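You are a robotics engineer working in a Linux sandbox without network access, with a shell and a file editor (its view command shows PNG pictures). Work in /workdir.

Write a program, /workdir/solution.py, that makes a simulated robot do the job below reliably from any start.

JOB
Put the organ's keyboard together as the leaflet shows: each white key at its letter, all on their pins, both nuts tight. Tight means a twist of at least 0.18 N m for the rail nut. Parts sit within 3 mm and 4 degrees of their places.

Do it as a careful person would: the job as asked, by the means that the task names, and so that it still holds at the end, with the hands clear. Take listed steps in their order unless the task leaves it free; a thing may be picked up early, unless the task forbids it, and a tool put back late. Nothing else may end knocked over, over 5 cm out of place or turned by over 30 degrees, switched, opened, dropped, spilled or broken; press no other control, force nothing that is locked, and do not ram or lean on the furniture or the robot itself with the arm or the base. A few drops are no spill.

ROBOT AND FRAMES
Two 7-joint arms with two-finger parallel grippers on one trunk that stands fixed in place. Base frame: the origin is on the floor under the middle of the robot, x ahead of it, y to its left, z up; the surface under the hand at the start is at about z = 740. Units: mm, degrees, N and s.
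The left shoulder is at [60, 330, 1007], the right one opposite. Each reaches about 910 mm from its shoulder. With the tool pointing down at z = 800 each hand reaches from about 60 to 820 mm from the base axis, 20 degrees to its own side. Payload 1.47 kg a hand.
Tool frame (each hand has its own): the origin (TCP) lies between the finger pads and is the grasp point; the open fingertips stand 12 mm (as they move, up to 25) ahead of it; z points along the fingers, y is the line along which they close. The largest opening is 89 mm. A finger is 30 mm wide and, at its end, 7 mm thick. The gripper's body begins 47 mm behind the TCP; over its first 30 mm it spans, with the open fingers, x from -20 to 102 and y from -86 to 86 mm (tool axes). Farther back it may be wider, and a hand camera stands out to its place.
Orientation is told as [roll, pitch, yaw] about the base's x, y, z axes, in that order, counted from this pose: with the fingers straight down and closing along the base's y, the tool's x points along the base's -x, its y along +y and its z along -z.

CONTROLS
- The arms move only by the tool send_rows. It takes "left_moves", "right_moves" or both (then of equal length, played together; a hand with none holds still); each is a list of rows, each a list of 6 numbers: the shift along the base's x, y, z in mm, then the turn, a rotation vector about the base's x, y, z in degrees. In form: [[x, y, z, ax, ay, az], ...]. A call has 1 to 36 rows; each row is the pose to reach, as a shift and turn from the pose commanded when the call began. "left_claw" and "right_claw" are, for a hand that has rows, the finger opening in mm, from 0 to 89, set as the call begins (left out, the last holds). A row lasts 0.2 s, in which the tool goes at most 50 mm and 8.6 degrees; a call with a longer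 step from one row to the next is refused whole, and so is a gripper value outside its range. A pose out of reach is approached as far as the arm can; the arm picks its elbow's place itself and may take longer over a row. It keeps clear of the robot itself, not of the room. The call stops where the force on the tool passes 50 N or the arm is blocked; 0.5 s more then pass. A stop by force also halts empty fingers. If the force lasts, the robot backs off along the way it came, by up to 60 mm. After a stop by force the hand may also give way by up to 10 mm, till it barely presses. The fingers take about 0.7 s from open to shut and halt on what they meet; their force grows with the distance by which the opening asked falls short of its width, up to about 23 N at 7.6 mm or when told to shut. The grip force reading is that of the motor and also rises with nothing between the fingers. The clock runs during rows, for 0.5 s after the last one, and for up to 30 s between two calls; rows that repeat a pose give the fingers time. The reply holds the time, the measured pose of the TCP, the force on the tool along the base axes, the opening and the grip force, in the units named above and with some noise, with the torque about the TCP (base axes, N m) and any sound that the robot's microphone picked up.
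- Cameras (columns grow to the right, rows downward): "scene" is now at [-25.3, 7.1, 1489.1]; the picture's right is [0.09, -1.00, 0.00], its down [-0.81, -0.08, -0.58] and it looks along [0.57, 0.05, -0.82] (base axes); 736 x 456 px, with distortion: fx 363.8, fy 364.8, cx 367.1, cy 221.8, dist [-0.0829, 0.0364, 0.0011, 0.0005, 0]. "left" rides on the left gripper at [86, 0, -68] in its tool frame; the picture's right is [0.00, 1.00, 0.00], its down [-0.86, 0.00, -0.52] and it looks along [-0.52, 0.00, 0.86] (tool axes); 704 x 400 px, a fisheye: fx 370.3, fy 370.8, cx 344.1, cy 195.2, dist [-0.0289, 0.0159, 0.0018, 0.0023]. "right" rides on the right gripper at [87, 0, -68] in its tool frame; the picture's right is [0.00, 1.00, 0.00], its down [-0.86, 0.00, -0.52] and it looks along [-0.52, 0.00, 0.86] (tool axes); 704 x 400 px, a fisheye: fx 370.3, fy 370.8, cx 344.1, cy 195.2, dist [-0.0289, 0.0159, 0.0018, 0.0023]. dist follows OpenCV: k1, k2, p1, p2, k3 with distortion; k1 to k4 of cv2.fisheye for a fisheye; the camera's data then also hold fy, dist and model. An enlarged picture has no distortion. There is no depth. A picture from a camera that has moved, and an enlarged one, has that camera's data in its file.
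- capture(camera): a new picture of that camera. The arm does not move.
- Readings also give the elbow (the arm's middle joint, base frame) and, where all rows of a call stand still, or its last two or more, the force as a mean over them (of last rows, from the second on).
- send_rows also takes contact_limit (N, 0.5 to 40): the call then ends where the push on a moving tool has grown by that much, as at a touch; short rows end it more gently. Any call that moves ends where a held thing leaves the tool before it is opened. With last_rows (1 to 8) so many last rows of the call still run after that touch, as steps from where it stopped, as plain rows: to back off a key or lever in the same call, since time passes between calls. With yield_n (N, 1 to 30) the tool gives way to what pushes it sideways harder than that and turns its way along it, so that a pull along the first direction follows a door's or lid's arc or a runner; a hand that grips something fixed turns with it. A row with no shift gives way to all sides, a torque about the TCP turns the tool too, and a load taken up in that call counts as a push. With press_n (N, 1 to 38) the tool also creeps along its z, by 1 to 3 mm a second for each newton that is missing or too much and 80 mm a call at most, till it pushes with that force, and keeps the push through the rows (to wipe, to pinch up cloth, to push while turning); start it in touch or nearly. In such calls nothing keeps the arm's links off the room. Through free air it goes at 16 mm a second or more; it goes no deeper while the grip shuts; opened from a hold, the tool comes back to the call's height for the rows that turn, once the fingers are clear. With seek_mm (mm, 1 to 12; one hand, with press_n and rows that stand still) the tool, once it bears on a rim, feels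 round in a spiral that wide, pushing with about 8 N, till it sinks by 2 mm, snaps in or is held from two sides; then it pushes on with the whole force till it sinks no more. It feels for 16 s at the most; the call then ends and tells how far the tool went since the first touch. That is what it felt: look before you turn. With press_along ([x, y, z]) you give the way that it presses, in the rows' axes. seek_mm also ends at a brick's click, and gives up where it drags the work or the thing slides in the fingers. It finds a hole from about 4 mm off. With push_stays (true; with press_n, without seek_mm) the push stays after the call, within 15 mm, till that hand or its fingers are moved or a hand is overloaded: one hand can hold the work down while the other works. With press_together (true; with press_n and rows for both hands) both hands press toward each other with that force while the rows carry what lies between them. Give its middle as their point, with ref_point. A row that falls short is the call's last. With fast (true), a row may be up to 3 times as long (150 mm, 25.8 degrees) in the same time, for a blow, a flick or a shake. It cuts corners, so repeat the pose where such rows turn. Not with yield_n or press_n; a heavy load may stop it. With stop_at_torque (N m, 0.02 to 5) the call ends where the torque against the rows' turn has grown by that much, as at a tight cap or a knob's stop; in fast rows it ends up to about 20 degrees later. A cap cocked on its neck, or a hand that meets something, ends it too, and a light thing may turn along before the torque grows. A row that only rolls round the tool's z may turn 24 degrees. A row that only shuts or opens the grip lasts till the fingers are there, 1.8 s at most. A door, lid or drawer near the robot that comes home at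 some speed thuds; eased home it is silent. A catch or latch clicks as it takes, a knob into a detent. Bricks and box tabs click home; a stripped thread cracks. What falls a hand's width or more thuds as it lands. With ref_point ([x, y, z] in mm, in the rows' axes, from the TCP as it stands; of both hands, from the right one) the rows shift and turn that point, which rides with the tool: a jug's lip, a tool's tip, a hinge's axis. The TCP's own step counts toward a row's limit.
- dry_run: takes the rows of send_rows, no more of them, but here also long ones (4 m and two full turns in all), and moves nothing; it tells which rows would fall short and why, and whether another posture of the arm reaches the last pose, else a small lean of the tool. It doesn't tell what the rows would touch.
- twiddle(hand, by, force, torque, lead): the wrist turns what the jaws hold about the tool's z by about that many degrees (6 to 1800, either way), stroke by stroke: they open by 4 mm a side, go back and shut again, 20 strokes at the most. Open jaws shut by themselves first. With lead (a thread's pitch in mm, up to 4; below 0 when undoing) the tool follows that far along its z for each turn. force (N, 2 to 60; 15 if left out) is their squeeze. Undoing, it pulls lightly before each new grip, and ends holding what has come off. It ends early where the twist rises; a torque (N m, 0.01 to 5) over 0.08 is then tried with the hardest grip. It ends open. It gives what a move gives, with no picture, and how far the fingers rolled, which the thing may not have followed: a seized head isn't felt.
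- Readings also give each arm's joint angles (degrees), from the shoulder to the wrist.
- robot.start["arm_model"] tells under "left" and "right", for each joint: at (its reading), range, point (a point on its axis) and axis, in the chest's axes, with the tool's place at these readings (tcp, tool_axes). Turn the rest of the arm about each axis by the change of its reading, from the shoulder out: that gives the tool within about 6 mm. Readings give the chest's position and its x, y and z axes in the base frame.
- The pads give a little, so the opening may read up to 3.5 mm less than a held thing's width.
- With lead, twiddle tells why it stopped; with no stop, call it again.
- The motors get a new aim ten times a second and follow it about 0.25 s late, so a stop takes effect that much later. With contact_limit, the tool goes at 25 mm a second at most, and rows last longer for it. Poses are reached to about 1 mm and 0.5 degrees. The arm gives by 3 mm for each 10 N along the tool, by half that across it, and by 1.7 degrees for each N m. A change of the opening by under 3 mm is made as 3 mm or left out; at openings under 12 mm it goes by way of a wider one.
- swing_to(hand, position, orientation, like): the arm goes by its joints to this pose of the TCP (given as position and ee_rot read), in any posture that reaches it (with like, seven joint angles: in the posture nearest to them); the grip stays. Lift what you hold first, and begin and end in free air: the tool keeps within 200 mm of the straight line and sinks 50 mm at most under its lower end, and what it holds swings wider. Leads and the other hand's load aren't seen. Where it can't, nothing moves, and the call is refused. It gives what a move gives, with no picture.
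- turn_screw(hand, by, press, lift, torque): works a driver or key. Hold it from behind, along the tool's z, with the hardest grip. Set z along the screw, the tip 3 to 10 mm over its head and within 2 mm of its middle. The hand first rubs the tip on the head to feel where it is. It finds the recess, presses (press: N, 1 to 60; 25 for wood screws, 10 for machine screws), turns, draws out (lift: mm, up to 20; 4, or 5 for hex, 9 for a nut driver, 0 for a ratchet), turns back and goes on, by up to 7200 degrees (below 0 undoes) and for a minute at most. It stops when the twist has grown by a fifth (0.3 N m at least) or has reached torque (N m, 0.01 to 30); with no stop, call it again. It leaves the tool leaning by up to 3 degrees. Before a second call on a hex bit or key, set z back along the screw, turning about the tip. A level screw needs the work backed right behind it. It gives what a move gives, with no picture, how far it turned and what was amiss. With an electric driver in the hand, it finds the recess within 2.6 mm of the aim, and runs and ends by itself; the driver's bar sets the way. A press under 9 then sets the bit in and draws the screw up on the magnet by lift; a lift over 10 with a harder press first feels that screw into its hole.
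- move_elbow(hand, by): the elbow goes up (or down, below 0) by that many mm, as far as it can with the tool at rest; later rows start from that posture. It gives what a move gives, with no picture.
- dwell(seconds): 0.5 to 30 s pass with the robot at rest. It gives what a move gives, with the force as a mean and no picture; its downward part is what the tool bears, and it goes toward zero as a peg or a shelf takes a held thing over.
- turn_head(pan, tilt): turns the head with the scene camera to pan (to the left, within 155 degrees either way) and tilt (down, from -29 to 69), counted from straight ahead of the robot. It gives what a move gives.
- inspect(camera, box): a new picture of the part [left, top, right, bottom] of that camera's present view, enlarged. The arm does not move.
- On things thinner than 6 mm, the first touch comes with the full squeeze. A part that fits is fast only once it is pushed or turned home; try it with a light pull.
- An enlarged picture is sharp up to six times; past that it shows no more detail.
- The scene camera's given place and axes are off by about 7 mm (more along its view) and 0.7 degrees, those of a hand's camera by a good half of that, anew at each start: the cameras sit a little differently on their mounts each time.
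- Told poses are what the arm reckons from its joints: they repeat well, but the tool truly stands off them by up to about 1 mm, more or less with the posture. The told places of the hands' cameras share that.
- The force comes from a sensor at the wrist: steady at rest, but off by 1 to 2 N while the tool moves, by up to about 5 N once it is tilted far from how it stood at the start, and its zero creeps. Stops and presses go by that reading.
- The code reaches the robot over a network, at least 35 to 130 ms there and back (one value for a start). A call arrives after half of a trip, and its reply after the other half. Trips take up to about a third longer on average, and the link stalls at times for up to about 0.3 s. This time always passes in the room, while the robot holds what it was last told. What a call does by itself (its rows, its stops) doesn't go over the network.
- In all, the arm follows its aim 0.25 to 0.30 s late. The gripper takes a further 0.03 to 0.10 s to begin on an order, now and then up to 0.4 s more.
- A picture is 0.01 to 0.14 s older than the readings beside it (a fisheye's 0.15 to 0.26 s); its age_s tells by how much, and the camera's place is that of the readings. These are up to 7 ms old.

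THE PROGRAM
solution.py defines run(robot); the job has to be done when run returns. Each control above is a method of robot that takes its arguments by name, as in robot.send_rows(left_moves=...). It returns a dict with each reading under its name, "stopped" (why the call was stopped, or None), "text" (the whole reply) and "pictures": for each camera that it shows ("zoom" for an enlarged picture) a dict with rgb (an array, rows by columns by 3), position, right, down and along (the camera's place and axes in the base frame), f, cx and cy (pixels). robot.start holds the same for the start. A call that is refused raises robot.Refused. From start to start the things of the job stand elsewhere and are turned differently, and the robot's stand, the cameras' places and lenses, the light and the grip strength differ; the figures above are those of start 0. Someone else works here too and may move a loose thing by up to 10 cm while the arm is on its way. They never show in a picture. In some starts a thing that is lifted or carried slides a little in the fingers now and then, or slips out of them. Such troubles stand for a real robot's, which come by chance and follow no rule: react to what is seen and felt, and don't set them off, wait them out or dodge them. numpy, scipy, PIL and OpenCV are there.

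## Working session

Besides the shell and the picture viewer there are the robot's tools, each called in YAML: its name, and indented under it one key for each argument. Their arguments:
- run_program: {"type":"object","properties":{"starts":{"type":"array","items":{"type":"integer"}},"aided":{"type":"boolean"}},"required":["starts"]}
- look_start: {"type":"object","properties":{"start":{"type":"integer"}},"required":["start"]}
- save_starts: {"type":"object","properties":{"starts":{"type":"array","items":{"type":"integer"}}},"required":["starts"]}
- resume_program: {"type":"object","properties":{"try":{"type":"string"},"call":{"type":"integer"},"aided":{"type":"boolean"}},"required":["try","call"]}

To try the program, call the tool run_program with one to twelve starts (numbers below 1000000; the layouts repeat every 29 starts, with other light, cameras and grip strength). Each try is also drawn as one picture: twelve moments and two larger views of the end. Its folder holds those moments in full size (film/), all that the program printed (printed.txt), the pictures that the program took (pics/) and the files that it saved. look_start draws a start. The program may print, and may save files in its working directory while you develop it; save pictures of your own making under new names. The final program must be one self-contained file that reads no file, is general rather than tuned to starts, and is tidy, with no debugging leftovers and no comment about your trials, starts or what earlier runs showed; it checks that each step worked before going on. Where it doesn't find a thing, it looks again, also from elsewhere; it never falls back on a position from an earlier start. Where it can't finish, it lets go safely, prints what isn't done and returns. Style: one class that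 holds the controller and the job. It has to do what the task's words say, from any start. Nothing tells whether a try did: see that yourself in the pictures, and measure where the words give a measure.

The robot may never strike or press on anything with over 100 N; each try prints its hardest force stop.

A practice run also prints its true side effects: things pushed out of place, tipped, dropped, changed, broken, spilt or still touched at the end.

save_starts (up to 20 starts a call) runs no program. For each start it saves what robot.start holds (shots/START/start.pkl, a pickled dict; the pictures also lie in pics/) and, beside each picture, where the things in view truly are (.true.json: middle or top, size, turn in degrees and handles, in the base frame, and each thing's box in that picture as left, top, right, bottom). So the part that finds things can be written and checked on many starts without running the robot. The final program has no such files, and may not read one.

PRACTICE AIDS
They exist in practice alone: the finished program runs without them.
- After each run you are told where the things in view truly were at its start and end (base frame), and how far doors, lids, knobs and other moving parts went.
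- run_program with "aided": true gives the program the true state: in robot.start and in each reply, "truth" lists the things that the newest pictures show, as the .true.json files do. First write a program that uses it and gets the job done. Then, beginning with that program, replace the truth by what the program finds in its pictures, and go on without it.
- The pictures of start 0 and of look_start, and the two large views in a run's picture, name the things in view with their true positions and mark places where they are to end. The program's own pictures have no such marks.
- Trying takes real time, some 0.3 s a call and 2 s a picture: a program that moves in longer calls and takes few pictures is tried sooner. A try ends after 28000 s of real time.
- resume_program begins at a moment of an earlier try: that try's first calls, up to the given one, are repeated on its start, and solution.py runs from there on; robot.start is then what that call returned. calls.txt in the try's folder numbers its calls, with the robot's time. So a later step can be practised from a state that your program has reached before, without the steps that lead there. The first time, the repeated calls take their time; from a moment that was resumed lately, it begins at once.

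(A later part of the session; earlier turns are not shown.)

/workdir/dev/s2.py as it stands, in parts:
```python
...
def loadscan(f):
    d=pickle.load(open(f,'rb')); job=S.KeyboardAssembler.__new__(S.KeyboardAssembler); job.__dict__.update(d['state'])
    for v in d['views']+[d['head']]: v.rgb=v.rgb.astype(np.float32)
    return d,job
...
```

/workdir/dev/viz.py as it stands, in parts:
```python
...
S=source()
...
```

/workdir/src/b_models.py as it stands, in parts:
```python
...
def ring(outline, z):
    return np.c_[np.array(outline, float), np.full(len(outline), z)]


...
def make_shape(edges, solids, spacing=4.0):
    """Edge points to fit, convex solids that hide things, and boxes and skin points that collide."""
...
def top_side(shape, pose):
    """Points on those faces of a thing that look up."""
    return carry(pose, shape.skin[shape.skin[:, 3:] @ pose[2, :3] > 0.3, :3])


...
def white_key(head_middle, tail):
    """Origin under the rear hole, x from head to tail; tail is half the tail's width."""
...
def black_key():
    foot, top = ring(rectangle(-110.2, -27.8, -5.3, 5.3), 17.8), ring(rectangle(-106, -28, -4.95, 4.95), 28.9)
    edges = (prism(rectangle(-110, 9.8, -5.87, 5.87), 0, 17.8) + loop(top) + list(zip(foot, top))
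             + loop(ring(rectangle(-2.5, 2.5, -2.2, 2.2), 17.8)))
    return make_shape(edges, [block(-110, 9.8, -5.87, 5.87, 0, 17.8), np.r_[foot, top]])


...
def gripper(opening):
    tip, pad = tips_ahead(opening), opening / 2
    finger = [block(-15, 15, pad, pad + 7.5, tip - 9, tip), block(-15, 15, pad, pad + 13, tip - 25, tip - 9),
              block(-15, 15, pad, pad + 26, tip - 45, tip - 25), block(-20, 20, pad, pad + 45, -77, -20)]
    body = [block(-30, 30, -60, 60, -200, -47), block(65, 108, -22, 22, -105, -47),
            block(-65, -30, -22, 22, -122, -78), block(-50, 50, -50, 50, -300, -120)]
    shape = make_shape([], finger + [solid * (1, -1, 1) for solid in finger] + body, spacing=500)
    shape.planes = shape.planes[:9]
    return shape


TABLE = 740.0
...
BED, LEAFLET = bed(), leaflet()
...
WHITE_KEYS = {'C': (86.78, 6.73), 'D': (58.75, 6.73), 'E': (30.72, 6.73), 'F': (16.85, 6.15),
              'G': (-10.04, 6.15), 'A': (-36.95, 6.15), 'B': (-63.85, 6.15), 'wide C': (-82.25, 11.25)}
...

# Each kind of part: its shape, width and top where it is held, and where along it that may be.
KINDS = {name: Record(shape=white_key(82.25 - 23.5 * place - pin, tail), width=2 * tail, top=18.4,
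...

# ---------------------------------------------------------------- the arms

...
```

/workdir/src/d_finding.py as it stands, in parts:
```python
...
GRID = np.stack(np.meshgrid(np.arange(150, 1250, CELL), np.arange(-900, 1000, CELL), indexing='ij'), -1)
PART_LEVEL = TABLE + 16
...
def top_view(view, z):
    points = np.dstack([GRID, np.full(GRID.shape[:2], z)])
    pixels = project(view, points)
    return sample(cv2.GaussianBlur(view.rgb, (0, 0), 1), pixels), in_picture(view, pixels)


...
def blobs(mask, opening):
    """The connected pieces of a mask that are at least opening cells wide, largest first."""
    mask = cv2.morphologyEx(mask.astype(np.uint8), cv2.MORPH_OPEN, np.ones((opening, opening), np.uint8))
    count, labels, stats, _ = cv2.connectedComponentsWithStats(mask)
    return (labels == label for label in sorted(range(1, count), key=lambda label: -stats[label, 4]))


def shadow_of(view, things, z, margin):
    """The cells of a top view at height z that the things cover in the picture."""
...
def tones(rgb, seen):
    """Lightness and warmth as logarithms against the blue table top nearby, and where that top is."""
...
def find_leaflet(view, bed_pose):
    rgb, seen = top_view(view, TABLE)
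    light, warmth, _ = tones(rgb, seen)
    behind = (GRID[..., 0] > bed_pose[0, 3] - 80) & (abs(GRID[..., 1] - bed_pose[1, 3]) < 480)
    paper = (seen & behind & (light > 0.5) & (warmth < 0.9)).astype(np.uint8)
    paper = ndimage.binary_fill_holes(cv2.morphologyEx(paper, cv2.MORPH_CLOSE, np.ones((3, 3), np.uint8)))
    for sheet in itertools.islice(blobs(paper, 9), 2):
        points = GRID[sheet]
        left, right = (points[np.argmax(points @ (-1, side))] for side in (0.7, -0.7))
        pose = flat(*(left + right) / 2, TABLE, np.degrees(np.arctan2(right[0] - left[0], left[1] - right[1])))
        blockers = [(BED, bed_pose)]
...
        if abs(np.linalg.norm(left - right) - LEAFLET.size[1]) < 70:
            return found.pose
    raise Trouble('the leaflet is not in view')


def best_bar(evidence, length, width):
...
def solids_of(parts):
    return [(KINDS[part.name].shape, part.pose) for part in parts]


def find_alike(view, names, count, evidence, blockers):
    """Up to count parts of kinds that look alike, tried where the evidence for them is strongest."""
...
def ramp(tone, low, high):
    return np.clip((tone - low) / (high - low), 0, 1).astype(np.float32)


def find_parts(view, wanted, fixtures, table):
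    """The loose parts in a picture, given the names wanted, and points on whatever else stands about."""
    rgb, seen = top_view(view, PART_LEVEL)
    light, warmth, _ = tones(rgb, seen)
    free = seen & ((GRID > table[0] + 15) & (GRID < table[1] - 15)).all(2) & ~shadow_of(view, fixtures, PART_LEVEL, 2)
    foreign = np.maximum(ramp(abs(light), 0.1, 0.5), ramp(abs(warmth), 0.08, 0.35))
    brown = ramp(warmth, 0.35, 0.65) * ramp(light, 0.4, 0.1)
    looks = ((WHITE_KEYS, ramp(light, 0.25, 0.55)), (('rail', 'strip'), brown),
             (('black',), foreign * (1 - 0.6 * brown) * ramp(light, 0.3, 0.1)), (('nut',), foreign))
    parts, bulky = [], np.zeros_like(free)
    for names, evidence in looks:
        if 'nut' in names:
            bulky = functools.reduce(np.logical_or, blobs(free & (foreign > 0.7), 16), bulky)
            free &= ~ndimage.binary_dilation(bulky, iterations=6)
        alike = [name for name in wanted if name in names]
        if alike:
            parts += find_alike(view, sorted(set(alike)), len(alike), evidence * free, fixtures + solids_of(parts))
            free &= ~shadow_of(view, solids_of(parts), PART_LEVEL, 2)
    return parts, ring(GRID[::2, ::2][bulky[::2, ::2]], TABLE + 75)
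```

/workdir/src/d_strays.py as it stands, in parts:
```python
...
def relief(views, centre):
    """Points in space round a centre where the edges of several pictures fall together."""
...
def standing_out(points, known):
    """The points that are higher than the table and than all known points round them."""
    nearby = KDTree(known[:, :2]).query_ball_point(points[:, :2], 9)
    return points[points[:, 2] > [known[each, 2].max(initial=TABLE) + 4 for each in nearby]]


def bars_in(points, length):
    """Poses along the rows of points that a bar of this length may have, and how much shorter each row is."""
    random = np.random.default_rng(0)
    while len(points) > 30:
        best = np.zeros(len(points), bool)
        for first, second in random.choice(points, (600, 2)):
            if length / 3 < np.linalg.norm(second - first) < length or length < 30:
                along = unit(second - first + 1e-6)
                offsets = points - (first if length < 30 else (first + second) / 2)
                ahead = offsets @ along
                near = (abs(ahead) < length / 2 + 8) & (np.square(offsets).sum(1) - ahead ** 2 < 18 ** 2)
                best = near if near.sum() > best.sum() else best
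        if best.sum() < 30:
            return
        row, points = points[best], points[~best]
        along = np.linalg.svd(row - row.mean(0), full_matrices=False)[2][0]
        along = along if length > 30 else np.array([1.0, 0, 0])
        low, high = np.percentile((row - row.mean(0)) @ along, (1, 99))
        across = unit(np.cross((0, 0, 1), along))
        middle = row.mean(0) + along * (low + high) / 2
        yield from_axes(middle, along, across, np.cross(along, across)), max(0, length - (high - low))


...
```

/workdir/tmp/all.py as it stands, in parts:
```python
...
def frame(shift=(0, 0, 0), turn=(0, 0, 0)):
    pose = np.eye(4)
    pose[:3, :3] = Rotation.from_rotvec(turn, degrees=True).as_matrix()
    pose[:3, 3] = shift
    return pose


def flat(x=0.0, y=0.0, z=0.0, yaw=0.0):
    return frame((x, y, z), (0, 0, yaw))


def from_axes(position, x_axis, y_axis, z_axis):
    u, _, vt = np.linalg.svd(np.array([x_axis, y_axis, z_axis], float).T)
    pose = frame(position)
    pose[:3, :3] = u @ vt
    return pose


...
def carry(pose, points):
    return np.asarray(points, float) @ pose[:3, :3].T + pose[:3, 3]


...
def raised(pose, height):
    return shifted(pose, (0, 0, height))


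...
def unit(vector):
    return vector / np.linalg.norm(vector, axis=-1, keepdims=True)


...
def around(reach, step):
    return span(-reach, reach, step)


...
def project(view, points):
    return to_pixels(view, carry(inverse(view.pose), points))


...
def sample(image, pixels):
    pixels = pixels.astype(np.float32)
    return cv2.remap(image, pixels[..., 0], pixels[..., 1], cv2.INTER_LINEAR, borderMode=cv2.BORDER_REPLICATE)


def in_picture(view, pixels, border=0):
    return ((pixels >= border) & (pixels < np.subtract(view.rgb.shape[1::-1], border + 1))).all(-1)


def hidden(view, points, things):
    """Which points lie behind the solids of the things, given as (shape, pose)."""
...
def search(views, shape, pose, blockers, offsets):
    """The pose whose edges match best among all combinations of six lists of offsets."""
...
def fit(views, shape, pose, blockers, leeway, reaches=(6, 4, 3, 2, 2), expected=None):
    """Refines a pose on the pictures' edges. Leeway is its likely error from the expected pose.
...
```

```bash
cd /workdir; python3 - <<'EOF'
p='src/b_models.py'; s=open(p).read()
a=s.index('# Each kind of part'); b=s.index('# ---------------------------------------------------------------- the arms')
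s=s[:a]+'''# Each kind of part: its shape, and where along it the fingers may take it, the steadiest place first.
KINDS = {name: Record(shape=white_key(82.25 - 23.5 * place - pin, tail),
                      holds=(-80, -68, -92, -55, -42, -25, -8, -140))
         for place, (name, (pin, tail)) in enumerate(WHITE_KEYS.items())}
KINDS.update(
    black=Record(shape=black_key(), holds=(-60, -72, -46, -88, -98, -8, 2)),
    strip=Record(shape=strip(), holds=(0, 25, -25, 50, -50, 75, -75, 95, -95)),
    rail=Record(shape=rail(), holds=(0, 25, -25, 50, -50, 75, -75, 105, -105)),
    nut=Record(shape=nut(), holds=(0,)))


'''+s[b:]
s=s.replace("""    shape = make_shape([], finger + [solid * (1, -1, 1) for solid in finger] + body, spacing=500)""","""    shape = make_shape([], finger + [solid * (1, -1, 1) for solid in finger] + body, spacing=12)""")
open(p,'w').write(s)

p='src/d_finding.py'; s=open(p).read()
s=s.replace("""        blockers = [(BED, bed_pose)]
        pose = search([view], LEAFLET, pose, blockers, (around(24, 3), around(24, 3), STILL, STILL, STILL, around(6, 1)))
        found = fit([view], LEAFLET, pose, blockers, (10, 10, 3, 0.5, 2, 3))
        if abs(np.linalg.norm(left - right) - LEAFLET.size[1]) < 70:
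            return found.pose
""","""        if abs(np.linalg.norm(left - right) - LEAFLET.size[1]) < 70:
            offsets = around(24, 3), around(24, 3), STILL, STILL, STILL, around(6, 1)
            pose = search([blank], LEAFLET, pose, [(BED, bed_pose)], offsets)
            return fit([blank], LEAFLET, pose, [(BED, bed_pose)], (10, 10, 3, 0.5, 2, 3)).pose
""")
s=s.replace("""    for sheet in itertools.islice(blobs(paper, 9), 2):
""","""    blank = Record(**{**vars(view), 'rgb': cv2.morphologyEx(view.rgb, cv2.MORPH_CLOSE, np.ones((9, 9), np.uint8))})
    for sheet in itertools.islice(blobs(paper, 9), 2):
""")
a=s.index('def find_parts(')
s=s[:a]+'''def table_top(view, things, table):
    """The top view's tones, how unlike the bare table each cell looks, and the cells that no known thing covers."""
    rgb, seen = top_view(view, PART_LEVEL)
    light, warmth, _ = tones(rgb, seen)
    inside = ((GRID > table[0] + 15) & (GRID < table[1] - 15)).all(2)
    return Record(light=light, warmth=warmth,
                  foreign=np.maximum(ramp(abs(light), 0.1, 0.5), ramp(abs(warmth), 0.08, 0.35)),
                  free=seen & inside & ~shadow_of(view, [*view.hands, *things], PART_LEVEL, 2))


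def find_parts(view, wanted, things, table):
    """The parts of the names wanted that stand upright on the table, and points on whatever else stands about."""
    top = table_top(view, things, table)
    free, foreign = top.free, top.foreign
    brown = ramp(top.warmth, 0.35, 0.65) * ramp(top.light, 0.4, 0.1)
    looks = ((WHITE_KEYS, ramp(top.light, 0.25, 0.55)), (('rail', 'strip'), brown),
             (('black',), foreign * (1 - 0.6 * brown) * ramp(top.light, 0.3, 0.1)), (('nut',), foreign))
    parts, bulky = [], np.zeros_like(free)
    for names, evidence in looks:
        if 'nut' in names:
            bulky = functools.reduce(np.logical_or, blobs(free & (foreign > 0.7), 16), bulky)
            free &= ~ndimage.binary_dilation(bulky, iterations=6)
        alike = [name for name in wanted if name in names]
        if alike:
            parts += find_alike(view, sorted(set(alike)), len(alike), evidence * free, things + solids_of(parts))
            free &= ~shadow_of(view, solids_of(parts), PART_LEVEL, 2)
    return parts, ring(GRID[::2, ::2][bulky[::2, ::2]], TABLE + 75)


def odd_patches(view, things, table):
    """Points on each patch of the table that is neither bare nor a known thing, the largest first."""
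    top = table_top(view, things, table)
    return [ring(GRID[patch], PART_LEVEL) for patch in itertools.islice(blobs(top.free & (top.foreign > 0.6), 3), 12)]
'''
open(p,'w').write(s)

p='src/d_strays.py'; s=open(p).read()
a=s.index('def bars_in(')
s=s[:a]+'''def rows_in(points):
    """The unbroken rows among points, the fullest first: a pose along each, and its length."""
    points = points[KDTree(points).query_ball_point(points, 8, return_length=True) > 7]
    random = np.random.default_rng(0)
    while len(points) >= 20:
        best = []
        for first, second in random.choice(points, (500, 2)):
            ahead = (points - first) @ unit(second - first + 1e-6)
            near = np.flatnonzero(np.square(points - first).sum(1) - ahead ** 2 < 17 ** 2)
            near = near[np.argsort(ahead[near])]
            best = max(best, *np.split(near, np.flatnonzero(np.diff(ahead[near]) > 30) + 1), key=len)
        if len(best) < 20:
            return
        row, points = points[best], np.delete(points, best, axis=0)
        along = np.linalg.svd(row - row.mean(0), full_matrices=False)[2][0]
        low, high = np.percentile((row - row.mean(0)) @ along, (1, 99))
        along = along if high - low > 45 else np.array([1.0, 0, 0])
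        across = unit(np.cross((0, 0, 1), along))
        yield from_axes(row.mean(0) + along * (low + high) / 2, along, across, np.cross(along, across)), high - low


def letter_shows(view, name, pose, blockers):
    """Whether a white key has its yellow letter on the side taken for its top; None if that side is not seen."""
    shape = KINDS[name].shape
    head = shape.centres[0][1]
    letter, plain = (carry(pose, ring(list(itertools.product(x + around(reach, 2), head + around(6, 2))), 18.5))
                     for x, reach in ((-142, 6), (-120, 3)))
    both = np.r_[letter, plain]
    if (unit(view.pose[:3, 3] - letter[0]) @ pose[:3, 2] < 0.3 or not in_picture(view, project(view, both)).all()
            or hidden(view, both, [*view.hands, *blockers]).mean() > 0.1):
        return None
    colours = (np.log(sample(view.rgb, project(view, points)[None])[0] + 8) for points in (letter, plain))
    letter, plain = (np.percentile(colour[:, 1] - colour[:, 2], 70) for colour in colours)
    return letter - plain > 0.15


def fit_anyhow(views, name, row, length, blockers):
    """Fits a part that lies along a row of this length with any side up."""
    shape = KINDS[name].shape
    if name == 'nut':
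        turns = [flat(yaw=yaw) @ frame(turn=(0, tilt, 0))
                 for tilt in (0, 40, 90, 140, 180) for yaw in (range(0, 360, 30) if 0 < tilt < 180 else (0, 15))]
        steps = [(around(9, 1.5),) * 3 + (STILL,) * 3]
    else:
        even = name in ('strip', 'rail')
        turns = [flat(yaw=yaw) @ frame(turn=(roll, 0, 0))
                 for yaw in (STILL if even else (0, 180)) for roll in range(0, 180 if even else 360, 30)]
        steps = [(STILL, around(10.5, 1.5), around(10.5, 1.5), STILL, around(4.5, 1.5), around(4.5, 1.5)),
                 (around(abs(shape.size[0] - length) / 2 + 12, 1), around(2, 1), around(2, 1), STILL, STILL, STILL)]
    fits = []
    for turn in turns:
        pose = raised(row, -5) @ turn @ frame(-shape.middle)
        for offsets in steps:
            pose = search(views[:3], shape, pose, blockers, offsets)
        fits.append(fit(views, shape, pose, blockers, (4, 4, 4, 8, 8, 8), (4, 3, 3, 2, 2)))
    fits = sorted(fits, key=lambda each: -each.support)[:6]
    for found in fits:
        found.name = name
        found.support = np.mean([fit([view], shape, found.pose, blockers, (0.5, 0.5, 0.5, 0.1, 0.1, 0.1), (2, 2)).support
                                 for view in views])
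        found.support -= 0.04 * max(0, TABLE - 2.5 - carry(found.pose, shape.corners)[:, 2].min())
        found.support += 0.02 * found.pose[2, 2] + 0.02 * abs(found.pose[2, 1:3]).max() - 0.02
        if name in WHITE_KEYS:
            shows = [letter_shows(view, name, found.pose, blockers) for view in views]
            found.support += 0.1 if True in shows else -0.3 if False in shows else 0
    return max(fits, key=lambda each: each.support)


def find_stray(views, names, rows, blockers):
    """The part among the names that best fits one of the rows, or None."""
    best = None
    for (row, length), name in itertools.product(rows, sorted(set(names))):
        if 0.35 * KINDS[name].shape.size[0] < length < KINDS[name].shape.size[0] + 32:
            found = fit_anyhow(views, name, row, length, blockers)
            if found.support > (best.support if best else 0.5):
                best = found
            if found.support > 0.75 and len(set(names)) == 1:
                break
    return best
'''
open(p,'w').write(s)
EOF
cd dev; cat > s4.py <<'EOF'
from s2 import loadscan
from viz import *
import os,itertools
ims=[]
files=sorted(glob.glob('/workdir/runs/022_*/scan_*.pkl'))
found={}
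old=S.fit_anyhow
def fa(*a):
    r=old(*a); log.append((round(a[3]),round(float(r.support),2))); return r
S.fit_anyhow=fa
for f in files:
    log=[]
    d,job=loadscan(f); t=time.time(); run=f[14:].split('/')[0]; views=d['views'][1:]
    for v in views: v.hands=[(S.gripper(89),v.tool)]
    h=d['head']; h.hands=(); lf=S.find_leaflet(h,job.bed)
    P=S.relief(views,d['centre']); parts=job.fitted+job.loose+found.setdefault(run,[]); known=[(S.BED,job.bed),(S.LEAFLET,lf)]+S.solids_of(parts)
    U=S.standing_out(P,np.concatenate([S.top_side(*k) for k in known])); t1=time.time()-t
    name=d['name']; shape=S.KINDS[name].shape
    rows=list(itertools.islice(S.rows_in(U),5)); n=len(rows)
    rows+=[r for p in S.odd_patches(views[0],known,job.table)[:4] for r in itertools.islice(S.rows_in(p),1)]
    b=S.find_stray(views,[name],rows,known)
    print(f[18:],name,len(U),[round(r[1]) for r in rows[:n]],[round(r[1]) for r in rows[n:]],log,b and (S.carry(b.pose,shape.middle).round(),b.pose[2,:3].round(1)),f'{t1:.0f}s {time.time()-t:.0f}s', 'leaflet',(lf-job.leaflet)[:3,3].round() if f.endswith('_0.pkl') else '')
    if b: found[run].append(b)
EOF
python3 s4.py
```

```text
start17/scan_0.pkl rail 1367 [267, 102, 103, 68] [] [(267, 0.83)] (array([ 581., -176.,  767.]), array([ 0.,  1., -0.])) 4s 9s leaflet [-1.  0.  1.]
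start17/scan_1.pkl strip 1890 [222, 141, 99, 123, 162] [] [(222, 0.56), (141, 0.39), (99, 0.09), (123, 0.44), (162, 0.19)] (array([589.,  16., 769.]), array([ 0.2,  1. , -0.1])) 4s 27s leaflet 
start17/scan_5.pkl nut 893 [95, 64, 26, 95, 45] [] [(26, 0.59), (45, 0.41)] (array([ 566., -234.,  751.]), array([-1. , -0. ,  0.1])) 3s 16s leaflet 
start3/scan_0.pkl black 683 [122, 106] [] [(122, 0.83)] (array([408., 178., 745.]), array([ 0., -1.,  0.])) 3s 17s leaflet [0. 0. 0.]
start3/scan_1.pkl black 655 [122, 80, 81, 28] [] [(122, 0.82)] (array([609.,  72., 794.]), array([0., 0., 1.])) 3s 19s leaflet 
start3/scan_2.pkl black 394 [122, 55] [] [(122, 0.69), (55, 0.28)] (array([460., 100., 763.]), array([ 0.3, -1. ,  0. ])) 4s 30s leaflet 
start8/scan_0.pkl black 434 [123] [] [(123, 0.72)] (array([431., 241., 744.]), array([0., 1., 0.])) 3s 16s leaflet [-21.   3.   5.]
start8/scan_1.pkl strip 1944 [222, 111, 157, 90, 124] [] [(222, 0.74), (111, 0.46), (157, 0.41), (90, 0.41), (124, 0.71)] (array([808., 183., 744.]), array([0. , 1. , 0.1])) 4s 22s leaflet 
start8/scan_2.pkl rail 1371 [255, 139, 104, 29] [] [(255, 0.94)] (array([ 661., -103.,  745.]), array([-0.,  0.,  1.])) 3s 6s leaflet 
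start8/scan_3.pkl black 862 [122, 77, 75, 50, 48] [] [(122, 0.77)] (array([604., -23., 745.]), array([-0., -1., -0.])) 3s 15s leaflet 
start8/scan_5.pkl nut 444 [130, 19, 94] [] [(19, 0.84)] (array([636., -93., 749.]), array([-0., -0.,  1.])) 3s 8s leaflet 
start8/scan_6.pkl nut 280 [25] [] [(25, 0.78)] (array([591., 100., 787.]), array([0., 0., 1.])) 2s 6s leaflet 
start9/scan_0.pkl strip 1300 [224, 91, 137, 89, 47] [] [(224, 0.81)] (array([630., 401., 760.]), array([-0.1,  1. , -0. ])) 2s 5s leaflet [-0.  0.  0.]
start9/scan_1.pkl rail 889 [235, 118, 64] [] [(235, 0.59), (118, 0.78)] (array([759., 104., 750.]), array([-0. ,  0.5, -0.9])) 2s 10s leaflet 
start9/scan_3.pkl wide C 1052 [176, 118, 28] [] [(176, 0.95)] (array([590., 514., 774.]), array([0.2, 0. , 1. ])) 2s 19s leaflet 
start9/scan_4.pkl black 1324 [213, 107, 70, 78, 97] [] [(107, 0.62), (70, 0.24), (78, 0.23), (97, 0.63)] (array([550.,  52., 760.]), array([ 0.3,  0.9, -0.2])) 3s 48s leaflet 
start9/scan_5.pkl nut 609 [43, 51, 97, 27] [] [(43, 0.76)] (array([ 746., -182.,  750.]), array([-0.,  0.,  1.])) 3s 9s leaflet 
start9/scan_6.pkl nut 970 [175, 30, 88, 65, 47] [] [(30, 0.69), (47, 0.34)] (array([523., 186., 749.]), array([ 0., -0., -1.])) 3s 14s leaflet 
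```

```bash
cd /workdir; ls -la src dev; wc -l src/*; cat src/a_*.py
```

```text
dev:
total 200
drwxr-xr-x 2 agent agent 4096 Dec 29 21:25 .
drwxr-xr-x 9 agent agent 4096 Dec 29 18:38 ..
-rw-r--r-- 1 agent agent 1140 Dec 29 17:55 ba1.py
-rw-r--r-- 1 agent agent 1717 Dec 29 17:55 ba2.py
-rw-r--r-- 1 agent agent 4569 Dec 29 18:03 base.py
-rw-r--r-- 1 agent agent  611 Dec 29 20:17 brief.py
-rw-r--r-- 1 agent agent  618 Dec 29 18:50 build.py
-rw-r--r-- 1 agent agent 1808 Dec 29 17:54 cam.py
-rw-r--r-- 1 agent agent 1305 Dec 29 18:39 collect.py
-rw-r--r-- 1 agent agent 1162 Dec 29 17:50 e1.py
-rw-r--r-- 1 agent agent 1910 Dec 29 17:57 e2.py
-rw-r--r-- 1 agent agent 2167 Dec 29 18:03 e3.py
-rw-r--r-- 1 agent agent 1931 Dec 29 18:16 e4.py
-rw-r--r-- 1 agent agent 1558 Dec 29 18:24 e5.py
-rw-r--r-- 1 agent agent 1153 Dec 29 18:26 e6.py
-rw-r--r-- 1 agent agent  776 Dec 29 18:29 e7.py
-rw-r--r-- 1 agent agent  734 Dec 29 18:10 f1.py
-rw-r--r-- 1 agent agent 2174 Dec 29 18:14 f2.py
-rw-r--r-- 1 agent agent 1944 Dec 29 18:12 f3.py
-rw-r--r-- 1 agent agent 9670 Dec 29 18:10 fitdim.py
-rw-r--r-- 1 agent agent  790 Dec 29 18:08 g1.py
-rw-r--r-- 1 agent agent 1908 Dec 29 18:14 lay.py
-rw-r--r-- 1 agent agent  762 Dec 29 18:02 leaf.py
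-rw-r--r-- 1 agent agent  486 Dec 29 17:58 lg.py
-rw-r--r-- 1 agent agent  790 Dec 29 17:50 mont.py
-rw-r--r-- 1 agent agent 1203 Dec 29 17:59 o1.py
-rw-r--r-- 1 agent agent 1606 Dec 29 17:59 o2.py
-rw-r--r-- 1 agent agent  917 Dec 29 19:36 replay.py
-rw-r--r-- 1 agent agent  448 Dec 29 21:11 s1.py
-rw-r--r-- 1 agent agent 1676 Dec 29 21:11 s2.py
-rw-r--r-- 1 agent agent 1135 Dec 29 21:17 s3.py
-rw-r--r-- 1 agent agent 1281 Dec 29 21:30 s4.py
-rw-r--r-- 1 agent agent  912 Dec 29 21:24 s5.py
-rw-r--r-- 1 agent agent 1154 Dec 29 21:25 s6.py
-rw-r--r-- 1 agent agent  798 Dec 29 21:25 s7.py
-rw-r--r-- 1 agent agent  411 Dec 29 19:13 t1.py
-rw-r--r-- 1 agent agent  647 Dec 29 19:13 t2.py
-rw-r--r-- 1 agent agent  441 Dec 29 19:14 t3.py
-rw-r--r-- 1 agent agent 1239 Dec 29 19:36 t4.py
-rw-r--r-- 1 agent agent 1431 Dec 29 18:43 t_find.py
-rw-r--r-- 1 agent agent 5592 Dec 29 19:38 tail.py
-rw-r--r-- 1 agent agent 1463 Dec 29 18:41 viz.py
-rw-r--r-- 1 agent agent  850 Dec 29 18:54 x1.py
-rw-r--r-- 1 agent agent 2820 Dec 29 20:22 x_exp.py
-rw-r--r-- 1 agent agent 3601 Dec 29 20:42 x_scan.py
-rw-r--r-- 1 agent agent  337 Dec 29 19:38 x_skip.py

src:
total 92
drwxr-xr-x 2 agent agent  4096 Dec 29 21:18 .
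drwxr-xr-x 9 agent agent  4096 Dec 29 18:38 ..
-rw-r--r-- 1 agent agent  2320 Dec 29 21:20 a_geometry.py
-rw-r--r-- 1 agent agent 10679 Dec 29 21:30 b_models.py
-rw-r--r-- 1 agent agent  9043 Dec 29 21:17 c_vision.py
-rw-r--r-- 1 agent agent  9269 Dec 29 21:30 d_finding.py
-rw-r--r-- 1 agent agent  6042 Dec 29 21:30 d_strays.py
-rw-r--r-- 1 agent agent  3170 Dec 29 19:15 e_plan.py
-rw-r--r-- 1 agent agent 32385 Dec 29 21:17 f_job.py
   88 src/a_geometry.py
  231 src/b_models.py
  168 src/c_vision.py
  186 src/d_finding.py
  114 src/d_strays.py
   64 src/e_plan.py
  602 src/f_job.py
 1453 total
"""Assembles the organ's keyboard: white keys, black keys, front strip, rail and two nuts.

The head camera finds the parts, the hand cameras measure them by fitting edge models to the
pictures, and every part is checked on its seat before the next one is fetched.
Poses are 4 x 4 matrices; units are mm, degrees, N and N m.
"""
import functools
import itertools
from types import SimpleNamespace as Record

import cv2
import numpy as np
from scipy import ndimage, optimize
from scipy.spatial import ConvexHull, KDTree
from scipy.spatial.transform import Rotation

Trouble = RuntimeError


# ---------------------------------------------------------------- geometry

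def frame(shift=(0, 0, 0), turn=(0, 0, 0)):
    pose = np.eye(4)
    pose[:3, :3] = Rotation.from_rotvec(turn, degrees=True).as_matrix()
    pose[:3, 3] = shift
    return pose


def flat(x=0.0, y=0.0, z=0.0, yaw=0.0):
    return frame((x, y, z), (0, 0, yaw))


def from_axes(position, x_axis, y_axis, z_axis):
    u, _, vt = np.linalg.svd(np.array([x_axis, y_axis, z_axis], float).T)
    pose = frame(position)
    pose[:3, :3] = u @ vt
    return pose


def inverse(pose):
    return np.linalg.inv(pose)


def carry(pose, points):
    return np.asarray(points, float) @ pose[:3, :3].T + pose[:3, 3]


def shifted(pose, shift):
    return frame(shift) @ pose


def raised(pose, height):
    return shifted(pose, (0, 0, height))


def turn_of(pose):
    return Rotation.from_matrix(pose[:3, :3]).as_rotvec(degrees=True)


def yaw_of(pose):
    return np.degrees(np.arctan2(pose[1, 0], pose[0, 0]))


def step_between(start, end):
    """Shift and rotation vector from start to end, in the base's axes."""
    return np.r_[end[:3, 3] - start[:3, 3], turn_of(end @ inverse(start))]


def apart(first, second):
    step = step_between(first, second)
    return np.linalg.norm(step[:3]), np.linalg.norm(step[3:])


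def nudged(pose, change, pivot):
    """The pose after a small shift and a turn about pivot, all in its own axes."""
    return pose @ frame(pivot + change[:3], change[3:]) @ frame(-pivot)


def unit(vector):
    return vector / np.linalg.norm(vector, axis=-1, keepdims=True)


def span(low, high, step):
    return np.linspace(low, high, int(np.ceil((high - low) / step)) + 1)


def around(reach, step):
    return span(-reach, reach, step)
```

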